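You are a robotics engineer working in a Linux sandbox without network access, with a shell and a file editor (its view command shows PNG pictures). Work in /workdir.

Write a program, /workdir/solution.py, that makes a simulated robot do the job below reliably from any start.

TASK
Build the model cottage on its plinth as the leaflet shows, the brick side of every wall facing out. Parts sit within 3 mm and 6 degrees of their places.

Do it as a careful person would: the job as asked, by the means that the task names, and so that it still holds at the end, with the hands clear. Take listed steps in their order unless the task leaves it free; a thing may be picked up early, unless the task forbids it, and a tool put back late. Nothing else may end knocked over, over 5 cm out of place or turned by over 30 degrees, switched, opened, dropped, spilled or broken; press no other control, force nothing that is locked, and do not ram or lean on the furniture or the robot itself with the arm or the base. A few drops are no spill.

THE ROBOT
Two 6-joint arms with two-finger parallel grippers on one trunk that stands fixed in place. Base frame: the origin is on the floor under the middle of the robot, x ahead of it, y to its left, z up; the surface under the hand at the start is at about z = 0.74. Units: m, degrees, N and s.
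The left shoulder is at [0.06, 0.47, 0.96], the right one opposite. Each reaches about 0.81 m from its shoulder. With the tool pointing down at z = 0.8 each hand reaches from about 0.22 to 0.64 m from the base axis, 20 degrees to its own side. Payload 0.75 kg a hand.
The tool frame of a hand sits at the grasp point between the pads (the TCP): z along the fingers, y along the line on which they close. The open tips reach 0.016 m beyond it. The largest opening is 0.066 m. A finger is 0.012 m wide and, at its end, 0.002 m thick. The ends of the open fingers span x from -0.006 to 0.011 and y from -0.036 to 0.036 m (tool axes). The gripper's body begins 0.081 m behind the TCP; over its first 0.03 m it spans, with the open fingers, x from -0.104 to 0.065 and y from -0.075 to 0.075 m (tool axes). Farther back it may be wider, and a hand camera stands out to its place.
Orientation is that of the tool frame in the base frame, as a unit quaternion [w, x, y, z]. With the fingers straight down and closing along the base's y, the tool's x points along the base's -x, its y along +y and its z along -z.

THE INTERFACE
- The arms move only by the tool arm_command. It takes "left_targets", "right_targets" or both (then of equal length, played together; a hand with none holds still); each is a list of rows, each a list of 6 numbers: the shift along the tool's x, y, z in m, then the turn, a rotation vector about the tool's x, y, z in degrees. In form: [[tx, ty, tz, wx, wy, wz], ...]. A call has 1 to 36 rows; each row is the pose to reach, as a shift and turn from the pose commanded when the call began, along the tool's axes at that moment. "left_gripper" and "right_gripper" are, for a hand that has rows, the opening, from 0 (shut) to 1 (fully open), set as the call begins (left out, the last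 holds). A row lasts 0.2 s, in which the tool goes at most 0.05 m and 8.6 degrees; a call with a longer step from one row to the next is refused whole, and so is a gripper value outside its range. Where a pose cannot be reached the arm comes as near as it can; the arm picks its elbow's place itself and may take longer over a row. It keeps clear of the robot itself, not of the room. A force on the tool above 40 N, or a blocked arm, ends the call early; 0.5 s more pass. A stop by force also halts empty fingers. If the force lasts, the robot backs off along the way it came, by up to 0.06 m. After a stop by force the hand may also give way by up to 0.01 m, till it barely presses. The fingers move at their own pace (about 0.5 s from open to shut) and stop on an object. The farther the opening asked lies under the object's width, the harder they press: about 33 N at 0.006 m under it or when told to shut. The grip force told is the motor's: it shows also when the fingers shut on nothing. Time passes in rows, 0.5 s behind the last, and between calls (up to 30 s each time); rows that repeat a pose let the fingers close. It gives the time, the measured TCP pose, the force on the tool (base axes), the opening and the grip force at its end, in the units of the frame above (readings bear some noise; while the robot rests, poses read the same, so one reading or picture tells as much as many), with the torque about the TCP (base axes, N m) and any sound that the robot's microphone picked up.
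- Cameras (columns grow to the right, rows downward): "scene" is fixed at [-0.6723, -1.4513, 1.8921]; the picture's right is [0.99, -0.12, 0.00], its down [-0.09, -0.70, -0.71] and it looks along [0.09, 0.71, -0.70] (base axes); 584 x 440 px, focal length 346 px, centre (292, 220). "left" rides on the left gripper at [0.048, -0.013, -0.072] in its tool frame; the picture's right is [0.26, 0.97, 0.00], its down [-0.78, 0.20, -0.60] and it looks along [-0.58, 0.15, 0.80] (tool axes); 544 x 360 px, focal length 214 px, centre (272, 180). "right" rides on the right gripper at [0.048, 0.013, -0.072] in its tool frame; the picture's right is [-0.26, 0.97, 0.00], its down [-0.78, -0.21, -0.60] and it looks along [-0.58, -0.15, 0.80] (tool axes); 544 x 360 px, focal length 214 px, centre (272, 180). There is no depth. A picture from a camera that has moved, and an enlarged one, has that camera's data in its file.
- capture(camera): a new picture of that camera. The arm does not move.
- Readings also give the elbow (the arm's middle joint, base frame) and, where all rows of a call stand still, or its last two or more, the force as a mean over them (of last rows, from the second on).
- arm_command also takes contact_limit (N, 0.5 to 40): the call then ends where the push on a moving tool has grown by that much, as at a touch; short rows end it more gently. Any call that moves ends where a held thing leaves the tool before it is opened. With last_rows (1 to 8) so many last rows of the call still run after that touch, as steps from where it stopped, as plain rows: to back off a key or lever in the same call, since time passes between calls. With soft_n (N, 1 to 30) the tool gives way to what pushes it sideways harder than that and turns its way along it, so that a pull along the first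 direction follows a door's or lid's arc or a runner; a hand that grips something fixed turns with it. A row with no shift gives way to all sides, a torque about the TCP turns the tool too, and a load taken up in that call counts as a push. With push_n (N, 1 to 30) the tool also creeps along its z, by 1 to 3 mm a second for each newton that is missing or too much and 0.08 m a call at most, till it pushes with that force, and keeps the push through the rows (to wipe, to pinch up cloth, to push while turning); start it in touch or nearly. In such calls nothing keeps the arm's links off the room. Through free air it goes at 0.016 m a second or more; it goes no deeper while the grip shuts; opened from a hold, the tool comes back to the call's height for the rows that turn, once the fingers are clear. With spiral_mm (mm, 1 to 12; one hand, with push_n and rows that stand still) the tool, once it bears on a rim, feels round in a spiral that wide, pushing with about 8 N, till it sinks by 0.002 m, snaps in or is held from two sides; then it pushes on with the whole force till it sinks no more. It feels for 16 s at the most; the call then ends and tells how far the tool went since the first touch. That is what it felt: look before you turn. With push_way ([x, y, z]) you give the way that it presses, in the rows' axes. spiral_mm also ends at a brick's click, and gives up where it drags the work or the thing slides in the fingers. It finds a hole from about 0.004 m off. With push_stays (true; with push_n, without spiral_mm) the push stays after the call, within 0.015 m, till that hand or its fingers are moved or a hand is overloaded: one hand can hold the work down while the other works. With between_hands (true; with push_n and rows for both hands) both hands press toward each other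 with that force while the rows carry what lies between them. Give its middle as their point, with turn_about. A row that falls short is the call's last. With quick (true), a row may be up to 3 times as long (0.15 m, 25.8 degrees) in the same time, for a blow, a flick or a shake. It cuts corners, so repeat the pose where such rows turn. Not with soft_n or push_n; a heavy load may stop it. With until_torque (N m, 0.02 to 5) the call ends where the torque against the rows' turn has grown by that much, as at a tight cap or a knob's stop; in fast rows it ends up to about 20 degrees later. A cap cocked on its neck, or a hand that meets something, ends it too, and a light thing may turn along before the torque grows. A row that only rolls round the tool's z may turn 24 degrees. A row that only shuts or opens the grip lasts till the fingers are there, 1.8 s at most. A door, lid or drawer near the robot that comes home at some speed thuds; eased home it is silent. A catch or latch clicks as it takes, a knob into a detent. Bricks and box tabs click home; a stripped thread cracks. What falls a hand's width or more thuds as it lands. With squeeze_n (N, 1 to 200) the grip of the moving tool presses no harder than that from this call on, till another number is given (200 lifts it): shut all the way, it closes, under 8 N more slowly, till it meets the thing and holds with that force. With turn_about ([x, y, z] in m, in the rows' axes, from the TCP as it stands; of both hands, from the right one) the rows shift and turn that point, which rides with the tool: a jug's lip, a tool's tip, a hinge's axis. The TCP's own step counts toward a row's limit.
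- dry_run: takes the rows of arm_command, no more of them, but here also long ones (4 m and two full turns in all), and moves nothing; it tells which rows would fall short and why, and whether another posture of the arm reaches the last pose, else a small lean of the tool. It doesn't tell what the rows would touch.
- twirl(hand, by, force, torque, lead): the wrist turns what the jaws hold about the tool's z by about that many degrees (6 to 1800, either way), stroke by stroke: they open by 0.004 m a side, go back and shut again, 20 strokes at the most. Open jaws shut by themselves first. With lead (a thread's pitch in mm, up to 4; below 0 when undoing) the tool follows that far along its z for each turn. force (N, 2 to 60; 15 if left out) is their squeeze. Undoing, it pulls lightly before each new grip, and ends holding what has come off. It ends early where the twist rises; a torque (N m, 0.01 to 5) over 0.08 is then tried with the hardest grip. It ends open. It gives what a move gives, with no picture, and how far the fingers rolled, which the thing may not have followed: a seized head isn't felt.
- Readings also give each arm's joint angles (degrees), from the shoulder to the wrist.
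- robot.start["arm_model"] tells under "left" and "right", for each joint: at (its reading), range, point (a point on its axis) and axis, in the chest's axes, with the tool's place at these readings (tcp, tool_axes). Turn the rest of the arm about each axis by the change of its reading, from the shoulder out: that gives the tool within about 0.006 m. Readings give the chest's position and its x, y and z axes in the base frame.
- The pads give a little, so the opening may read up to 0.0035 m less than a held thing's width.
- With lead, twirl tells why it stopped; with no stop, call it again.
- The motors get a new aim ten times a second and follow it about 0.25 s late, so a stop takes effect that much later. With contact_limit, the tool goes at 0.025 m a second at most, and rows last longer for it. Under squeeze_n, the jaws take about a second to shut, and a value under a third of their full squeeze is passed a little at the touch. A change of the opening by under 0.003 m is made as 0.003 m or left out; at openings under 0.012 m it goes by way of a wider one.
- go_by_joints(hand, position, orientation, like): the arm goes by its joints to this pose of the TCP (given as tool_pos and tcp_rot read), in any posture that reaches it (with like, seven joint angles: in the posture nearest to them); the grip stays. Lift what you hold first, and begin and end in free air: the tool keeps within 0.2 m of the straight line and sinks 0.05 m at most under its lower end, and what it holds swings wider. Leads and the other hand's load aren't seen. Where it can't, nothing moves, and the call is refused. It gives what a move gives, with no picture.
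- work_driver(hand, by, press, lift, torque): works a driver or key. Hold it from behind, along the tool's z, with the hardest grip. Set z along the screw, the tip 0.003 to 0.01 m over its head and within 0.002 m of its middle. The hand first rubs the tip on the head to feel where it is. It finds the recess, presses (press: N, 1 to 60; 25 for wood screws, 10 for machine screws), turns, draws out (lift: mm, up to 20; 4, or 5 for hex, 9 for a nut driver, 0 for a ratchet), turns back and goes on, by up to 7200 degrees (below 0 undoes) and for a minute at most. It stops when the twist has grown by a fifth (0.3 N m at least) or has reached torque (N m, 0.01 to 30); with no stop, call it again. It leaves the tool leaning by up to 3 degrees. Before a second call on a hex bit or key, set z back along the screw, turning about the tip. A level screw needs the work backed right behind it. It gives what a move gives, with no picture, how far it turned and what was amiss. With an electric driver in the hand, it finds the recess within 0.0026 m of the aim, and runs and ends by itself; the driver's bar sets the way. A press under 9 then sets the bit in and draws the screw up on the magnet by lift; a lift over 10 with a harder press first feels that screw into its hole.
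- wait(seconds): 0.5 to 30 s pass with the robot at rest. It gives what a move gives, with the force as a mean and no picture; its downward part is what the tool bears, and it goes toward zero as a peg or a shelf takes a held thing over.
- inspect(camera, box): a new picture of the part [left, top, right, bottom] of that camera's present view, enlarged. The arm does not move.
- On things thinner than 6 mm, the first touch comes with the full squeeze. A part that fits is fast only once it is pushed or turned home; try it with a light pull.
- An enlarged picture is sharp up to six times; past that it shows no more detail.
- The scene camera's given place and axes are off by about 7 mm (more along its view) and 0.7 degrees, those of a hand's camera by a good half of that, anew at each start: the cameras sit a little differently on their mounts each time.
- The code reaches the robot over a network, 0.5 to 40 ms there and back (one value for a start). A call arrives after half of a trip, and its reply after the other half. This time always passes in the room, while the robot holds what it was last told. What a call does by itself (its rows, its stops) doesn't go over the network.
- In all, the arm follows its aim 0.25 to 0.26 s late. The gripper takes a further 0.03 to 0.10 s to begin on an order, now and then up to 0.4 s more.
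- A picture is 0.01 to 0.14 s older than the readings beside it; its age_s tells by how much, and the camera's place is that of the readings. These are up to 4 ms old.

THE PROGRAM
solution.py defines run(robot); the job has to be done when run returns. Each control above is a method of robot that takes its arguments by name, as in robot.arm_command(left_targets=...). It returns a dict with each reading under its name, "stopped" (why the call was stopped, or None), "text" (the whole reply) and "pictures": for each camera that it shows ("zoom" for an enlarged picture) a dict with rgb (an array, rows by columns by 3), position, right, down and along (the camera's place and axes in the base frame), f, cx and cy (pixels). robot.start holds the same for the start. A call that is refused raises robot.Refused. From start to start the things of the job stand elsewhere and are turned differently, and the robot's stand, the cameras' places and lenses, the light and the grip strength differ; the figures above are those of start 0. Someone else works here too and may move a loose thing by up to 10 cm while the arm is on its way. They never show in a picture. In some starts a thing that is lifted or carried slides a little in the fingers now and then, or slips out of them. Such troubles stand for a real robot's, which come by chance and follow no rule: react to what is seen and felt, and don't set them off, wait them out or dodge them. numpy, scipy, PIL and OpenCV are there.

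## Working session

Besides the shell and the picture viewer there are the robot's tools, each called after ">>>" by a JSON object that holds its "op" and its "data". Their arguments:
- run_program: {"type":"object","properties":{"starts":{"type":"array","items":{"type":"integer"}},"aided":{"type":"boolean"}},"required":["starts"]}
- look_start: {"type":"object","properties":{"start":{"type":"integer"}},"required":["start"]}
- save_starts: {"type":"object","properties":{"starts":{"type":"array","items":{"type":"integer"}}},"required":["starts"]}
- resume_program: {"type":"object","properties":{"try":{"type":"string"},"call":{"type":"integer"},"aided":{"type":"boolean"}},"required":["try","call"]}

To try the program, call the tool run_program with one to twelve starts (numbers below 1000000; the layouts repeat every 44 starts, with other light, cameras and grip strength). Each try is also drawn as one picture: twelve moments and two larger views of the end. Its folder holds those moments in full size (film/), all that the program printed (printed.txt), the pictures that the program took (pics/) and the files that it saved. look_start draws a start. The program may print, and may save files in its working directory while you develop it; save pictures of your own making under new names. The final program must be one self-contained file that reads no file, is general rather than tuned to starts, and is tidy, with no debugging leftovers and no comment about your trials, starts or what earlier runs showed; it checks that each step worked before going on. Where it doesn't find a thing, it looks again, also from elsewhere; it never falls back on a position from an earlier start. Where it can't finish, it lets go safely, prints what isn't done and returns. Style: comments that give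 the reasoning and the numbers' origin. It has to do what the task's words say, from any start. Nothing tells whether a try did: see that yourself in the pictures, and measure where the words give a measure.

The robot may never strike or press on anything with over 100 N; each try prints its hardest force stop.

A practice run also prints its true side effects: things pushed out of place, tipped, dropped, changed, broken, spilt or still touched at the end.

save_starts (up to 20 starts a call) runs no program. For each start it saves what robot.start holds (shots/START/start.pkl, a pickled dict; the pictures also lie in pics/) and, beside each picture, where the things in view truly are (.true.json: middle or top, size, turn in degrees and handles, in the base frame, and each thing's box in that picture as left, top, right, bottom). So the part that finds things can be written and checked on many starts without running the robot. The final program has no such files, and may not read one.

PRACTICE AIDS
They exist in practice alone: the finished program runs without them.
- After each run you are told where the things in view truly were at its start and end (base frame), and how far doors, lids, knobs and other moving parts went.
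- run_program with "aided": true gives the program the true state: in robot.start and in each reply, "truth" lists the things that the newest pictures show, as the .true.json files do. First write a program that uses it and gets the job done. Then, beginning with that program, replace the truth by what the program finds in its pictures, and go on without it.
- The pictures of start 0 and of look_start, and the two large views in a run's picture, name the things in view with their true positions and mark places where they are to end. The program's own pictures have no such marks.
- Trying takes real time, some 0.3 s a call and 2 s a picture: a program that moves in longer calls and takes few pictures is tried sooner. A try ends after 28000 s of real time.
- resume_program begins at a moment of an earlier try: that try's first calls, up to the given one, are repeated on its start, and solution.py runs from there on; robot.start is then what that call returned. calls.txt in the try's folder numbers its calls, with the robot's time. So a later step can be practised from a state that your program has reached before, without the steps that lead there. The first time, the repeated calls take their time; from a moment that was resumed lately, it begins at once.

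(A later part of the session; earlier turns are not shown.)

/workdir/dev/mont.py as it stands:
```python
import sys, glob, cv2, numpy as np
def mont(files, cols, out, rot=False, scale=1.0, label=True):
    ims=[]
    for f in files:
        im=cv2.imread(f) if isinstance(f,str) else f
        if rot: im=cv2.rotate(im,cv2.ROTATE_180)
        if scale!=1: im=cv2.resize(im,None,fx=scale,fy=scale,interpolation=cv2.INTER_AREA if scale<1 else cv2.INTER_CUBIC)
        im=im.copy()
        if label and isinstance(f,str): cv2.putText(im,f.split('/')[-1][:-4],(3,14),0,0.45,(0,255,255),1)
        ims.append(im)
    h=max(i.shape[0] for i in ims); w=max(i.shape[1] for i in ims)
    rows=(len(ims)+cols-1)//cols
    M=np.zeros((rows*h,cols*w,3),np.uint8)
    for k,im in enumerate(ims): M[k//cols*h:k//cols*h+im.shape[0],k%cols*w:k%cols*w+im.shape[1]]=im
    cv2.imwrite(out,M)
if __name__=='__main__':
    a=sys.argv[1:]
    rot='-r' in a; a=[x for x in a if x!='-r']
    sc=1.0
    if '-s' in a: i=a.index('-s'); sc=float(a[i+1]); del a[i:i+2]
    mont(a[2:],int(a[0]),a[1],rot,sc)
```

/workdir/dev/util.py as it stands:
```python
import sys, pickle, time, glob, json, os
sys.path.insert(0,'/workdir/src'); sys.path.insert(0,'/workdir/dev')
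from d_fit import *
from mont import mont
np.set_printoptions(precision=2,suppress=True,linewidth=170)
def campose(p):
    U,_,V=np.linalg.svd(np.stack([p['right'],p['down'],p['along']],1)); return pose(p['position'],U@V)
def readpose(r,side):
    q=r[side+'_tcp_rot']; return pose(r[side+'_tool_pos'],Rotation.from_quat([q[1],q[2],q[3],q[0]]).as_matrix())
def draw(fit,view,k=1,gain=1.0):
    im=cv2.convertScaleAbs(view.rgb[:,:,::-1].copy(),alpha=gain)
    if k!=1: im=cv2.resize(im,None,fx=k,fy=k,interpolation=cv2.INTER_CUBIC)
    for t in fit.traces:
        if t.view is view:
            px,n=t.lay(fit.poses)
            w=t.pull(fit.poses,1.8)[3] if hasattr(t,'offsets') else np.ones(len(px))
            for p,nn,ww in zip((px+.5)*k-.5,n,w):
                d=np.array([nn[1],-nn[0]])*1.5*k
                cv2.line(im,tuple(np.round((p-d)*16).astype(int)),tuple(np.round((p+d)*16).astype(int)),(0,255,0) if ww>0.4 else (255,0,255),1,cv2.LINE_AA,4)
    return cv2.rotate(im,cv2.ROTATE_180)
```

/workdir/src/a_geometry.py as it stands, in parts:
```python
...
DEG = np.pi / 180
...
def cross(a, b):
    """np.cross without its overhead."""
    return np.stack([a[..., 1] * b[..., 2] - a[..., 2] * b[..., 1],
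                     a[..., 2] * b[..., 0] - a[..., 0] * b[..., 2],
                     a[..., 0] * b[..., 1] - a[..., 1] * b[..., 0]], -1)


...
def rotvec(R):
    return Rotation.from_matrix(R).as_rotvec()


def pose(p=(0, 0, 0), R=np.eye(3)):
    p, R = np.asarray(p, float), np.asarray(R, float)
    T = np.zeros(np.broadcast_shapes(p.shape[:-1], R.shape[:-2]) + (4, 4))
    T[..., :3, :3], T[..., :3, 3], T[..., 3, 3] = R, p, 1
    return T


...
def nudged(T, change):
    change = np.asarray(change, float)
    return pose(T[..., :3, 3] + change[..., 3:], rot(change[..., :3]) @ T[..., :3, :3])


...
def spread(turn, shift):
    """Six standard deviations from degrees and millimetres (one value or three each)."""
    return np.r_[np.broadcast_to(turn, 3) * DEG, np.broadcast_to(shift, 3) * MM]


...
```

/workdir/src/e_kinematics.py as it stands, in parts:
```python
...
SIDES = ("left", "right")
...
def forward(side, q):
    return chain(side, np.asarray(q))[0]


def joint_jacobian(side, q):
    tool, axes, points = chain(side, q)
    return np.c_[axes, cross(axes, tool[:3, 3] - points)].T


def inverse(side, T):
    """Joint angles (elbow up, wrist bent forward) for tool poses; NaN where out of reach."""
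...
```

>>> {"op": "run_program", "data": {"starts": [30], "aided": true}}

```text
start 30: the program ran to its end; ended at 302 s after 225 calls; force stops 0; side effects: none; picture: runs/012_start30/film.png
truly, at the start (base frame, m): cottage plinth middle [0.428, 0.009, 0.753], turned -82.0 degrees; corner pier middle [0.301, 0.205, 0.794], turned -90.0 degrees; corner pier middle [0.373, 0.205, 0.794], turned -90.0 degrees; corner pier middle [0.445, 0.205, 0.794], turned -90.0 degrees; corner pier middle [0.576, 0.199, 0.783], turned 176.0 degrees; doorway wall middle [0.294, 0.338, 0.786], turned -90.0 degrees; weathered wall middle [0.359, 0.338, 0.786], turned -90.0 degrees; gable wall middle [0.434, 0.338, 0.81], turned -90.0 degrees; gable wall middle [0.509, 0.337, 0.81], turned -90.0 degrees; model door middle [0.332, -0.167, 0.79], turned -93.0 degrees; chimney stack middle [0.324, -0.337, 0.839], turned -93.0 degrees; model lamp post middle [0.329, -0.232, 0.799], turned -93.0 degrees; slate roof middle [0.474, -0.239, 0.784], turned -93.0 degrees; chimney pot middle [0.396, -0.356, 0.76], turned -93.0 degrees; wall parts board middle [0.409, 0.29, 0.755], turned -90.0 degrees; roof parts board middle [0.413, -0.256, 0.753], turned -93.0 degrees
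truly, at the end (base frame, m): cottage plinth middle [0.428, 0.009, 0.753], turned -82.0 degrees; corner pier middle [0.301, 0.205, 0.794], turned -90.0 degrees; corner pier middle [0.373, 0.205, 0.794], turned -90.0 degrees; corner pier middle [0.445, 0.205, 0.794], turned -90.0 degrees; corner pier middle [0.576, 0.199, 0.783], turned 176.0 degrees; doorway wall middle [0.294, 0.338, 0.786], turned -90.0 degrees; weathered wall middle [0.359, 0.338, 0.786], turned -90.0 degrees; gable wall middle [0.434, 0.338, 0.81], turned -90.0 degrees; gable wall middle [0.509, 0.337, 0.81], turned -90.0 degrees; model door middle [0.332, -0.167, 0.79], turned -93.0 degrees; chimney stack middle [0.324, -0.337, 0.839], turned -93.0 degrees; model lamp post middle [0.329, -0.232, 0.799], turned -93.0 degrees; slate roof middle [0.474, -0.239, 0.784], turned -93.0 degrees; chimney pot middle [0.396, -0.356, 0.76], turned -93.0 degrees; cottage leaflet middle [0.705, 0.015, 0.873], turned -90.0 degrees; roof parts board middle [0.413, -0.256, 0.753], turned -93.0 degrees
```

```bash
cd /workdir; cat > dev/t6.py <<'EOF'
from util import *
from e_kinematics import *
D0=np.array([.13,1.05,.55,.27,.27,.15]); B0=np.array([0,-.2,-.05,0,0,0])
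L=pickle.load(open(sys.argv[1]+'/fr.pkl','rb'))
for side in SIDES:
  for mode in (0,1,2):
    E=[e for e in L if e['side']==side and e['tag']==mode]
    q0=np.array([e['q0'] for e in E])/DEG; q=np.array([e['q'] for e in E])/DEG; c=np.array([e['path'][-1 if mode<2 else 0] for e in E])/DEG
    u=c-q0-B0; s=np.sign(u)*(abs(u)>1e-6); d=u-s*D0; mv=q-q0
    out=[]
    for j in range(6):
        m=s[:,j]!=0; big=m&(abs(d[:,j])>.25); err=(mv[:,j]-d[:,j])
        out.append('%5.2f/%5.2f~%.2f sm%5.2f~%.2f z%.2f'%(err[big&(s[:,j]>0)].mean(),err[big&(s[:,j]<0)].mean(),np.std((err*s[:,j])[big]),(err*s[:,j])[m&~big].mean(),(err*s[:,j])[m&~big].std(),np.sqrt((mv[~m,j]**2).mean())))
    print(side,mode); print('   '+'\n   '.join(out))
E=[e for e in L if e['side']=='left']
for j in (0,2,4):
  print('joint',j)
  for e in E[26:44]: print(e['tag'],'%6.2f c %6.2f q %6.2f mv %5.2f lag %5.2f'%(e['q0'][j]/DEG,e['path'][-1 if e['tag']!=2 else 0][j]/DEG,e['q'][j]/DEG,(e['q']-e['q0'])[j]/DEG,(e['path'][-1 if e['tag']!=2 else 0]-e['q'])[j]/DEG))
EOF
cat runs/012_start30/printed.txt; python3 dev/t6.py runs/012_start30
```

```text
left 0
    0.06/ 0.11~0.20 sm 0.08~0.16 z0.15
   -0.03/-0.15~0.36 sm 0.16~0.48 z0.04
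    0.23/ 0.21~0.28 sm 0.17~0.26 z0.08
   -0.13/-0.18~0.47 sm 0.17~0.43 z0.25
   -0.02/-0.00~0.23 sm 0.12~0.19 z0.14
    0.25/-0.18~0.43 sm 0.01~0.43 z0.39
left 1
    0.02/ 0.10~0.19 sm 0.02~0.15 z0.17
   -0.01/-0.15~0.40 sm 0.32~0.44 z0.10
    0.33/-0.00~0.28 sm 0.20~0.24 z0.09
   -0.42/-0.27~0.56 sm 0.33~0.47 z0.53
    0.01/-0.09~0.21 sm 0.11~0.20 z0.22
    0.36/-0.04~0.60 sm 0.08~0.47 z0.44
left 2
    0.00/ 0.09~0.18 sm 0.01~0.14 z0.08
    0.11/-0.34~0.40 sm 0.30~0.34 z0.06
    0.33/ 0.11~0.33 sm 0.10~0.21 z0.09
   -0.24/-0.28~0.48 sm 0.11~0.57 z0.59
    0.06/-0.10~0.22 sm 0.07~0.25 z0.17
    0.04/ 0.23~0.56 sm-0.13~0.55 z0.52
right 0
   -0.02/-0.01~0.14 sm 0.01~0.11 z0.06
   -0.04/-0.10~0.20 sm 0.07~0.18 z0.02
    0.12/ 0.05~0.21 sm 0.06~0.19 z0.03
    0.44/ 0.00~0.39 sm 0.01~0.29 z0.32
    0.17/ 0.10~0.25 sm 0.07~0.20 z0.13
   -0.04/-0.08~0.33 sm 0.00~0.28 z0.31
right 1
    0.03/ 0.00~0.14 sm 0.07~0.12 z0.11
    0.15/-0.17~0.21 sm 0.12~0.20 z0.05
    0.14/-0.05~0.20 sm 0.16~0.14 z0.08
    0.42/ 0.12~0.44 sm 0.38~0.58 z0.59
    0.12/ 0.11~0.24 sm 0.24~0.15 z0.10
   -0.16/-0.39~0.51 sm 0.06~0.31 z0.45
right 2
   -0.05/ 0.04~0.14 sm-0.03~0.11 z0.06
    0.02/-0.12~0.19 sm 0.11~0.17 z0.04
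    0.07/-0.02~0.13 sm 0.09~0.13 z0.05
    0.35/ 0.19~0.46 sm-0.00~0.48 z0.54
    0.24/-0.01~0.17 sm 0.03~0.22 z0.18
   -0.11/-0.19~0.43 sm 0.06~0.25 z0.48
joint 0
0 -57.06 c -57.78 q -57.69 mv -0.63 lag -0.09
1 -57.69 c -57.26 q -57.58 mv  0.11 lag  0.32
2 -57.58 c -57.58 q -57.60 mv -0.02 lag  0.02
0 -57.60 c -56.93 q -57.57 mv  0.03 lag  0.64
1 -57.57 c -57.14 q -57.52 mv  0.06 lag  0.38
2 -57.52 c -57.52 q -57.63 mv -0.11 lag  0.11
0 -57.63 c -58.32 q -58.28 mv -0.65 lag -0.04
1 -58.28 c -57.82 q -57.90 mv  0.37 lag  0.08
2 -57.90 c -58.53 q -58.68 mv -0.78 lag  0.15
0 -58.68 c -58.92 q -59.00 mv -0.33 lag  0.08
1 -59.00 c -59.00 q -59.32 mv -0.31 lag  0.31
2 -59.32 c -59.32 q -59.50 mv -0.18 lag  0.18
0 -59.50 c -59.79 q -59.92 mv -0.43 lag  0.14
1 -59.92 c -59.30 q -59.41 mv  0.52 lag  0.10
2 -59.41 c -59.94 q -59.97 mv -0.56 lag  0.03
0 -59.97 c -59.55 q -59.77 mv  0.20 lag  0.22
1 -59.77 c -60.15 q -60.18 mv -0.41 lag  0.03
2 -60.18 c -60.85 q -60.84 mv -0.66 lag -0.01
joint 2
0 124.49 c 125.20 q 124.87 mv  0.38 lag  0.33
1 124.87 c 125.59 q 125.29 mv  0.42 lag  0.30
2 125.29 c 124.68 q 125.27 mv -0.02 lag -0.58
0 125.27 c 124.15 q 124.99 mv -0.28 lag -0.84
1 124.99 c 126.07 q 126.10 mv  1.11 lag -0.03
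2 126.10 c 125.22 q 125.90 mv -0.20 lag -0.68
0 125.90 c 125.85 q 125.87 mv -0.03 lag -0.02
1 125.87 c 125.02 q 125.49 mv -0.37 lag -0.47
2 125.49 c 125.44 q 125.49 mv -0.01 lag -0.04
0 125.49 c 124.81 q 125.50 mv  0.02 lag -0.69
1 125.50 c 124.66 q 125.31 mv -0.19 lag -0.65
2 125.31 c 125.87 q 125.48 mv  0.17 lag  0.39
0 125.48 c 125.98 q 125.68 mv  0.20 lag  0.30
1 125.68 c 125.00 q 125.62 mv -0.06 lag -0.63
2 125.62 c 125.57 q 125.63 mv  0.00 lag -0.05
0 125.63 c 126.51 q 126.21 mv  0.58 lag  0.30
1 126.21 c 125.34 q 126.11 mv -0.10 lag -0.77
2 126.11 c 124.98 q 125.85 mv -0.26 lag -0.86
joint 4
0  41.20 c  41.70 q  41.61 mv  0.40 lag  0.09
1  41.61 c  42.37 q  42.21 mv  0.60 lag  0.16
2  42.21 c  42.87 q  42.59 mv  0.38 lag  0.28
0  42.59 c  43.06 q  42.87 mv  0.28 lag  0.19
1  42.87 c  42.87 q  42.71 mv -0.16 lag  0.16
2  42.71 c  42.71 q  42.69 mv -0.02 lag  0.02
0  42.69 c  43.38 q  43.08 mv  0.39 lag  0.30
1  43.08 c  42.64 q  42.71 mv -0.37 lag -0.07
2  42.71 c  42.09 q  42.22 mv -0.49 lag -0.13
0  42.22 c  42.58 q  42.44 mv  0.22 lag  0.14
1  42.44 c  41.62 q  41.99 mv -0.45 lag -0.36
2  41.99 c  41.66 q  41.99 mv  0.00 lag -0.33
0  41.99 c  41.66 q  42.08 mv  0.09 lag -0.42
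1  42.08 c  41.63 q  41.58 mv -0.50 lag  0.06
2  41.58 c  42.06 q  41.83 mv  0.25 lag  0.24
0  41.83 c  41.10 q  41.42 mv -0.41 lag -0.31
1  41.42 c  41.91 q  41.79 mv  0.38 lag  0.11
2  41.79 c  41.79 q  41.84 mv  0.04 lag -0.04
```

```bash
cd /workdir; cat > dev/t7.py <<'EOF'
from util import *
from e_kinematics import *
from scipy.optimize import least_squares
L=pickle.load(open(sys.argv[1]+'/fr.pkl','rb'))
for side in SIDES:
  E=[e for e in L if e['side']==side]
  for j in range(6):
    rows=[]; res=[]; st=[]
    for k in range(9):
        G=E[25*k+1:25*k+25]
        q0=np.array([e['q0'][j] for e in G])/DEG; q=np.array([e['q'][j] for e in G])/DEG; c=np.array([e['path'][-1 if e['tag']<2 else 0][j] for e in G])/DEG
        f=lambda x: np.clip(q0,c-x[0]-x[1],c-x[0]+x[1])-q
        r=least_squares(f,[np.mean(c-q),[.13,1.05,.55,.27,.27,.15][j]]); rows.append(r.x); mv=abs(r.fun+q-q0)>1e-9
        res+=list(r.fun[mv]); st+=list(r.fun[~mv])
    rows=np.array(rows)
    print(side,j,'bias',rows[:,0],'half',rows[:,1],'rms %.2f stuck %.2f'%(np.std(res),np.std(st)))
  # fit one constant transform between my command and the robot's
  def model(x):
      out=[]
      C=inverse(side,nudged(pose([0.33,0,1]),x[:6]*spread(1,1))@pose([-0.33,0,-1])@forward(side,np.array([e['path'][-1 if e['tag']!=2 else 0] for e in E])))/DEG
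      q0=np.array([e['q0'] for e in E])/DEG; q=np.array([e['q'] for e in E])/DEG
      return (np.clip(q0,C-x[6:12]-x[12:],C-x[6:12]+x[12:])-q).ravel()
  r=least_squares(lambda x:np.r_[model(x),x[6:12]*[30,.1,.1,30,30,30]],np.r_[np.zeros(12),.13,1.05,.55,.27,.27,.15])
  print(r.x[:6],r.x[6:12],r.x[12:],model(r.x).reshape(-1,6).std(0))
  T=forward(side,E[0]['q0']); T2=nudged(pose([0.33,0,1]),r.x[:6]*spread(1,1))@pose([-0.33,0,-1])@T
  print('start read',rotvec(T[:3,:3]@np.diag([-1,1,-1]))/DEG,T[:3,3]*1e3,'cmd',rotvec(T2[:3,:3]@np.diag([-1,1,-1]))/DEG,T2[:3,3]*1e3)
EOF
python3 dev/t7.py runs/012_start30
```

```text
left 0 bias [-0.01  0.2  -0.17 -0.3  -0.01 -0.19  0.08  0.05 -0.07] half [0.14 0.09 0.14 0.1  0.21 0.1  0.13 0.03 0.13] rms 0.12 stuck 0.09
left 1 bias [-0.39  0.12 -0.51 -0.23  0.45  0.27 -0.06  0.26 -0.58] half [1.11 0.75 1.22 0.98 0.59 0.71 0.91 0.72 1.23] rms 0.12 stuck 0.05
left 2 bias [-0.01 -0.23 -0.08 -0.26 -0.43 -0.41 -0.13 -0.42 -0.08] half [0.37 0.47 0.42 0.41 0.45 0.43 0.47 0.53 0.35] rms 0.19 stuck 0.08
left 3 bias [ 0.11 -2.05  0.37  0.54  0.48  1.16 -0.32  0.4   0.12] half [0.24 1.52 0.16 0.15 0.15 0.42 0.2  0.35 0.22] rms 0.26 stuck 0.38
left 4 bias [-0.03 -0.04 -0.11 -0.11  0.37  0.04 -0.03  0.24 -0.11] half [0.14 0.23 0.24 0.22 0.22 0.17 0.22 0.16 0.27] rms 0.18 stuck 0.18
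left 5 bias [-0.07  1.01 -0.08 -0.47 -0.33 -0.94  0.47 -0.2   0.11] half [ 0.1   0.47  0.16  0.09  0.07 -0.27  0.06  0.12  0.13] rms 0.36 stuck 0.25
[-0.75 -0.89  0.04  0.38 -0.16  9.65] [ 0.   -0.92 -0.38 -0.    0.    0.  ] [0.13 0.88 0.43 0.2  0.2  0.09] [0.13 0.35 0.17 0.31 0.19 0.37]
start read [ 0.56  0.61 -0.06] [ 370.16  195.08 1031.73] cmd [-0.19 -0.28 -0.02] [ 369.92  195.35 1039.43]
right 0 bias [ 0.16  0.11 -0.19 -0.08  0.09 -0.06  0.01  0.12 -0.08] half [0.11 0.13 0.11 0.12 0.08 0.18 0.11 0.13 0.12] rms 0.09 stuck 0.07
right 1 bias [-0.18 -0.27  0.07  0.01  0.06 -0.33 -0.25 -0.29 -0.17] half [0.88 1.07 0.94 0.87 0.9  1.05 1.01 0.97 0.9 ] rms 0.11 stuck 0.05
right 2 bias [-0.14 -0.2  -0.21 -0.18 -0.19 -0.02 -0.05 -0.09 -0.02] half [0.46 0.5  0.43 0.43 0.57 0.46 0.55 0.48 0.53] rms 0.14 stuck 0.06
right 3 bias [-0.83 -0.49 -0.03 -0.12 -0.46 -0.03 -0.12 -0.83  0.2 ] half [ 0.24  0.01  0.17  0.2   0.16  0.12  0.2  -0.08  0.11] rms 0.25 stuck 0.22
right 4 bias [-0.33 -0.05 -0.1  -0.01 -0.06 -0.08 -0.06 -0.26 -0.07] half [0.21 0.15 0.27 0.25 0.27 0.2  0.22 0.2  0.16] rms 0.17 stuck 0.10
right 5 bias [ 0.48  0.27 -0.29 -0.17  0.53 -0.06  0.13  0.52 -0.23] half [0.06 0.12 0.09 0.19 0.24 0.07 0.07 0.11 0.15] rms 0.27 stuck 0.19
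[ 0.81 -0.72  0.03 -0.3   0.36  9.92] [ 0.   -1.02 -0.3  -0.   -0.   -0.  ] [0.13 0.95 0.48 0.16 0.23 0.09] [0.09 0.17 0.15 0.25 0.17 0.27]
start read [-0.56  0.47  0.07] [ 329.35 -130.41 1047.56] cmd [ 0.24 -0.25  0.1 ] [ 328.53 -130.71 1055.62]
```

```bash
cd /workdir; cat > dev/t8.py <<'EOF'
from util import *
from e_kinematics import *
from scipy.optimize import least_squares
L=pickle.load(open(sys.argv[1]+'/fr.pkl','rb'))
H=np.array([.12,.95,.46,.18,.22,.1])
for side in SIDES:
  E=[e for e in L if e['side']==side]; allr=[]; allt=[]; tags=[]
  for k in range(9):
    G=E[25*k+1:25*k+25]
    q0=np.array([e['q0'] for e in G])/DEG; q=np.array([e['q'] for e in G])/DEG; c=np.array([e['path'][-1 if e['tag']<2 else 0] for e in G])/DEG
    f=lambda x: (np.clip(q0,c-x-H,c-x+H)-q)
    r=least_squares(lambda x:f(x).ravel(),np.mean(c-q,0)); R=f(r.x)
    Jm=joint_jacobian(side,q[0]*DEG); T=forward(side,q[0]*DEG)
    t=(R*DEG)@Jm.T; tip=t[:,3:]+np.cross(t[:,:3],T[:3,2]*0.07); t=t/spread(1,1)
    print(side,q[0].round(0),'joint',R.std(0),'task',t.std(0),'tip',tip.std(0)*1e3); allr.append(R); tags+=[e['tag'] for e in G]
  A=np.concatenate(allr); print(np.corrcoef(A.T)); tags=np.array(tags)
  for m in range(3): print(m,A[tags==m].std(0))
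  print('autocorr',[round(np.corrcoef(A[1:,j],A[:-1,j])[0,1],2) for j in range(6)])
EOF
python3 dev/t8.py runs/012_start30
```

```text
left [-40.  18.  88.  21.  55.  -2.] joint [0.06 0.13 0.2  0.13 0.2  0.15] task [0.19 0.2  0.13 0.83 0.71 1.6 ] tip [1.02 0.88 1.69]
left [-58. -14. 125.  27.  42. -77.] joint [0.14 0.15 0.11 0.28 0.13 0.26] task [0.2  0.2  0.16 0.67 0.51 1.05] tip [0.74 0.63 1.17]
left [-29.  29.  71.  -8.  47. -77.] joint [0.07 0.23 0.23 0.15 0.21 0.19] task [0.19 0.24 0.14 0.62 0.62 2.74] tip [0.74 0.73 2.92]
left [ -8.   9.  98. -25.  67.  40.] joint [0.09 0.1  0.13 0.12 0.14 0.16] task [0.1  0.16 0.14 0.6  0.54 0.71] tip [0.76 0.56 0.73]
left [-35. -30. 145. -15.  23. -20.] joint [0.14 0.12 0.09 0.57 0.23 0.71] task [0.17 0.2  0.22 0.49 0.59 0.71] tip [0.62 0.75 0.84]
left [-24. -20. 134. -30.  34.  26.] joint [0.14 0.13 0.11 0.36 0.15 0.41] task [0.2  0.17 0.18 0.41 0.68 0.73] tip [0.43 0.8  0.84]
left [-48.  -4. 114.  25.  45. -75.] joint [0.09 0.09 0.09 0.15 0.14 0.22] task [0.13 0.12 0.15 0.49 0.39 0.69] tip [0.56 0.41 0.74]
left [-33. -23. 135. -21.  33.  29.] joint [0.19 0.2  0.14 0.37 0.2  0.47] task [0.19 0.22 0.16 0.64 0.55 1.29] tip [0.71 0.66 1.45]
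left [-31.  33.  62.  -3.  56. -47.] joint [0.06 0.18 0.28 0.16 0.19 0.14] task [0.21 0.17 0.09 0.68 0.69 2.15] tip [0.79 0.86 2.27]
[[ 1.    0.11 -0.06 -0.56  0.12  0.61]
 [ 0.11  1.   -0.18  0.02  0.07  0.04]
 [-0.06 -0.18  1.   -0.08 -0.51  0.09]
 [-0.56  0.02 -0.08  1.    0.07 -0.84]
 [ 0.12  0.07 -0.51  0.07  1.   -0.04]
 [ 0.61  0.04  0.09 -0.84 -0.04  1.  ]]
0 [0.12 0.16 0.18 0.24 0.19 0.3 ]
1 [0.12 0.16 0.16 0.32 0.17 0.37]
2 [0.11 0.14 0.16 0.31 0.18 0.38]
autocorr [np.float64(0.03), np.float64(0.09), np.float64(0.11), np.float64(-0.05), np.float64(-0.05), np.float64(-0.12)]
right [ 14.   0. 115.  44.  37. -72.] joint [0.09 0.1  0.11 0.25 0.18 0.31] task [0.14 0.23 0.18 0.61 0.57 0.91] tip [0.76 0.65 1.01]
right [29. 13. 93. -7. 43.  6.] joint [0.09 0.14 0.15 0.23 0.15 0.24] task [0.16 0.19 0.16 0.56 0.73 1.2 ] tip [0.67 0.79 1.29]
right [ 52.  -3. 111. -29.  56.  47.] joint [0.09 0.09 0.11 0.15 0.14 0.21] task [0.15 0.12 0.13 0.49 0.53 0.78] tip [0.54 0.68 0.82]
right [ 44.  -3. 116. -21.  45.  77.] joint [0.11 0.1  0.11 0.16 0.18 0.21] task [0.19 0.17 0.13 0.74 0.42 0.97] tip [0.88 0.54 1.06]
right [ 36.  -6. 119.  15.  27.  44.] joint [0.09 0.12 0.14 0.49 0.19 0.46] task [0.19 0.16 0.13 0.58 0.62 0.74] tip [0.68 0.75 0.82]
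right [47. 15. 87. -6. 72. 61.] joint [0.07 0.13 0.15 0.12 0.16 0.14] task [0.16 0.13 0.14 0.51 0.63 1.19] tip [0.63 0.71 1.2 ]
right [40. 13. 92. 17. 62. 88.] joint [0.05 0.11 0.18 0.15 0.19 0.17] task [0.15 0.15 0.15 0.7  0.53 0.98] tip [0.83 0.68 1.03]
right [ 17.   3. 107.  13.  40.  52.] joint [0.08 0.1  0.13 0.24 0.17 0.25] task [0.16 0.15 0.18 0.71 0.65 0.78] tip [0.85 0.77 0.85]
right [ 54.  -7. 117.  -5.  47.  70.] joint [0.07 0.1  0.1  0.19 0.15 0.22] task [0.15 0.12 0.17 0.49 0.47 0.86] tip [0.6  0.59 0.9 ]
[[ 1.    0.1   0.07 -0.4   0.03  0.46]
 [ 0.1   1.   -0.32 -0.06  0.17  0.13]
 [ 0.07 -0.32  1.   -0.01 -0.5  -0.03]
 [-0.4  -0.06 -0.01  1.    0.03 -0.76]
 [ 0.03  0.17 -0.5   0.03  1.   -0.01]
 [ 0.46  0.13 -0.03 -0.76 -0.01  1.  ]]
0 [0.08 0.12 0.16 0.24 0.18 0.26]
1 [0.1  0.11 0.12 0.25 0.16 0.27]
2 [0.08 0.1  0.11 0.23 0.16 0.25]
autocorr [np.float64(-0.06), np.float64(0.2), np.float64(0.1), np.float64(-0.21), np.float64(0.02), np.float64(-0.15)]
```

```bash
cd /workdir; ls; ls src dev runs; wc -l src/*.py dev/*.py; cat src/a_geometry.py src/b_shape.py
```

```text
dev
pics
runs
shots
solution.py
src
start0
dev:
__pycache__
base.py
mont.py
plinth_tex.png
t1.py
t2.py
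t3.py
t4.py
t5.py
t6.py
t7.py
t8.py
util.py

runs:
002_start1
005_start0
006_start0
007_start0
008_start0
009_start0
010_start24
010_start30
011_start24
011_start30
012_start30

src:
__pycache__
a_geometry.py
b_shape.py
c_kit.py
d_fit.py
e_kinematics.py
  119 src/a_geometry.py
   93 src/b_shape.py
   31 src/c_kit.py
  200 src/d_fit.py
   71 src/e_kinematics.py
   44 dev/base.py
   21 dev/mont.py
   18 dev/t1.py
   76 dev/t2.py
   27 dev/t3.py
   54 dev/t4.py
   13 dev/t5.py
   18 dev/t6.py
   26 dev/t7.py
   18 dev/t8.py
   20 dev/util.py
  849 total
import itertools

import cv2
import numpy as np
from scipy.spatial import ConvexHull
from scipy.spatial.transform import Rotation

# ----------------------------------------------------------------------------
# Poses: 4 x 4 matrices, in metres. A small change of a pose is six numbers,
# a turn about the pose's own origin and a shift, both along the base axes.
# ----------------------------------------------------------------------------
MM = 1e-3
DEG = np.pi / 180
EX, EY, EZ = np.eye(3)


def unit(v):
    v = np.asarray(v, float)
    return v / np.maximum(np.linalg.norm(v, axis=-1, keepdims=True), 1e-12)


def cross(a, b):
    """np.cross without its overhead."""
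    return np.stack([a[..., 1] * b[..., 2] - a[..., 2] * b[..., 1],
                     a[..., 2] * b[..., 0] - a[..., 0] * b[..., 2],
                     a[..., 0] * b[..., 1] - a[..., 1] * b[..., 0]], -1)


def rot(vector):
    """Rotation matrices of one or many rotation vectors (radians)."""
    vector = np.asarray(vector, float)
    if vector.ndim == 1:
        return cv2.Rodrigues(vector)[0]
    return Rotation.from_rotvec(vector).as_matrix()


def rotvec(R):
    return Rotation.from_matrix(R).as_rotvec()


def pose(p=(0, 0, 0), R=np.eye(3)):
    p, R = np.asarray(p, float), np.asarray(R, float)
    T = np.zeros(np.broadcast_shapes(p.shape[:-1], R.shape[:-2]) + (4, 4))
    T[..., :3, :3], T[..., :3, 3], T[..., 3, 3] = R, p, 1
    return T


def upright(x, y, z, yaw=0.0):
    return pose((x, y, z), rot(EZ * yaw))


def inv(T):
    R = np.swapaxes(T[..., :3, :3], -1, -2)
    return pose(-(R @ T[..., :3, 3:])[..., 0], R)


def apply(T, points):
    return np.asarray(points) @ T[:3, :3].T + T[:3, 3]


def shifted(T, shift):
    return pose(T[..., :3, 3] + shift, T[..., :3, :3])


def nudged(T, change):
    change = np.asarray(change, float)
    return pose(T[..., :3, 3] + change[..., 3:], rot(change[..., :3]) @ T[..., :3, :3])


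def change_to(A, B):
    """The change that takes pose A to pose B."""
    return np.r_[rotvec(B[:3, :3] @ A[:3, :3].T), B[:3, 3] - A[:3, 3]]


def apart(A, B):
    """Distance and angle between two poses."""
    d = change_to(A, B)
    return np.linalg.norm(d[3:]), np.linalg.norm(d[:3])


def yaw_of(T):
    return np.arctan2(T[1, 0], T[0, 0])


def spread(turn, shift):
    """Six standard deviations from degrees and millimetres (one value or three each)."""
    return np.r_[np.broadcast_to(turn, 3) * DEG, np.broadcast_to(shift, 3) * MM]


class Solid:
    """A convex body, for hiding and for collisions."""

    def __init__(self, corners):
        hull = ConvexHull(corners)
        self.corners = np.asarray(corners, float)[hull.vertices]
        keep = np.unique(hull.equations.round(5), axis=0, return_index=True)[1]
        self.planes = hull.equations[keep]      # inside where n.x + d <= 0
        self.middle = (self.corners.min(0) + self.corners.max(0)) / 2
        self.radius = np.linalg.norm(self.corners - self.middle, axis=1).max()

    def hides(self, eye, points, grow):
        """Which of the sight lines from eye to points pass through the body, grown by so much."""
        ray = points - eye
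        along = np.clip(ray @ (self.middle - eye) / (ray * ray).sum(1), 0, 1)
        miss = eye + along[:, None] * ray - self.middle
        near = np.flatnonzero((miss * miss).sum(1) < (self.radius + abs(grow)) ** 2)
        hidden = np.zeros(len(points), bool)
        if len(near):
            start = self.planes[:, :3] @ eye + self.planes[:, 3] - grow
            rate = ray[near] @ self.planes[:, :3].T
            t = -start / np.where(np.abs(rate) < 1e-12, 1e-12, rate)
            enter = np.where(rate < 0, t, 0).max(1)
            leave = np.where(rate >= 0, t, 1).min(1)
            hidden[near] = enter < leave
        return hidden


def box_corners(x, y, z):
    return np.array(list(itertools.product(x, y, z)), float)
from a_geometry import *  # DEV

# ----------------------------------------------------------------------------
# Shapes: what a thing looks like (edges, coloured patches) and the room it takes.
# ----------------------------------------------------------------------------
# How the logarithm of (red, green, blue) changes across an edge, toward its marked side.
BRIGHTER = unit([1, 1, 1])
REDDER = unit([1, -0.6, -0.4])
BRICKIER = unit([1, 0.1, -0.1])
WARMER = unit([1, 0, -1])
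GREENER = unit([-1, 0.6, 0.3])
ANY = np.zeros(3)


class Shape:
    """Built in millimetres, kept in metres."""

    def __init__(self, pitch=4.0):
        self.pitch = pitch      # spacing of the points along edges
        self.solids, self.rounds, self._edges, self._patches = [], [], [], []

    def edge(self, a, b, face, other=None, side=None, tone=ANY, rim=None):
        """A straight edge on one face, or between two. `tone` is the change of colour toward
        `side`; `rim` is the change toward the body where the edge is part of the outline."""
        a, b = np.array(a, float), np.array(b, float)
        n = max(1, round(np.linalg.norm(b - a) / self.pitch))
        face, way = unit(face), unit(b - a)
        other = face if other is None else unit(other)
        side = -unit(face + other) if side is None else unit(side)
        for t in (np.arange(n) + 0.5) / n:
            self._edges.append(np.r_[(a + t * (b - a)) * MM, way, face, other, side, tone,
                                     tone if rim is None else rim])

    def outline(self, corners, face, tone, skip=()):
        """The border of a flat convex figure whose inside differs from its ground by `tone`."""
        corners = np.array(corners, float)
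        for i, (a, b) in enumerate(zip(corners, np.roll(corners, -1, 0))):
            if i not in skip:
                side = np.cross(face, b - a)
                self.edge(a, b, face, side=side * np.sign(side @ (corners.mean(0) - a)), tone=tone)

    def patch(self, corner, u, v, face, material, pitch=6.0, where=None):
        """A parallelogram of one material; `where` picks the points that belong to it."""
        corner, u, v = (np.array(w, float) for w in (corner, u, v))
        nu, nv = (max(1, round(np.linalg.norm(w) / pitch)) for w in (u, v))
        area = np.linalg.norm(np.cross(u, v)) / (nu * nv) * MM * MM
        for i, j in itertools.product(range(nu), range(nv)):
            p = corner + u * (i + 0.5) / nu + v * (j + 0.5) / nv
            if where is None or where(p):
                self._patches.append(np.r_[p * MM, unit(face), area, MATERIALS.index(material)])

    def solid(self, corners):
        self.solids.append(Solid(np.array(corners, float) * MM))

    def prism(self, corners, rise, rim=ANY, edges=True, ends=(True, True)):
        """A convex figure swept along `rise`, with its creases."""
        low, rise = np.array(corners, float), np.array(rise, float)
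        self.solid(np.r_[low, low + rise])
        if not edges:
            return
        way = unit(rise)
        walls = unit(np.cross(np.roll(low, -1, 0) - low, way))
        walls *= np.sign(walls[0] @ (low[0] - low.mean(0)))
        for i, (a, b) in enumerate(zip(low, np.roll(low, -1, 0))):
            self.edge(a, a + rise, walls[i], walls[i - 1], rim=rim)
            if ends[0]:
                self.edge(a, b, walls[i], -way, rim=rim)
            if ends[1]:
                self.edge(a + rise, b + rise, walls[i], way, rim=rim)

    def box(self, x, y, z, **options):
        self.prism([(x[0], y[0], z[0]), (x[1], y[0], z[0]), (x[1], y[1], z[0]), (x[0], y[1], z[0])],
                   (0, 0, z[1] - z[0]), **options)

    def finish(self):
        self.edges = np.array(self._edges).reshape(-1, 7, 3)
        self.patches = np.array(self._patches).reshape(-1, 8)
        self.corners = np.concatenate([s.corners for s in self.solids])
        return self


MATERIALS = ["table", "wood", "cobble", "floor", "brick", "mortar", "slate", "clay", "green", "black", "white"]


def rectangle(x, y, z):
    return [(x[0], y[0], z), (x[1], y[0], z), (x[1], y[1], z), (x[0], y[1], z)]


def circle(x, y, z, radius, n=12):
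    """A polygon whose sides touch the circle at their middles."""
    a = np.arange(n) * 2 * np.pi / n
    r = radius / np.cos(np.pi / n)
    return np.c_[x + r * np.cos(a), y + r * np.sin(a), np.full(n, z)]
```

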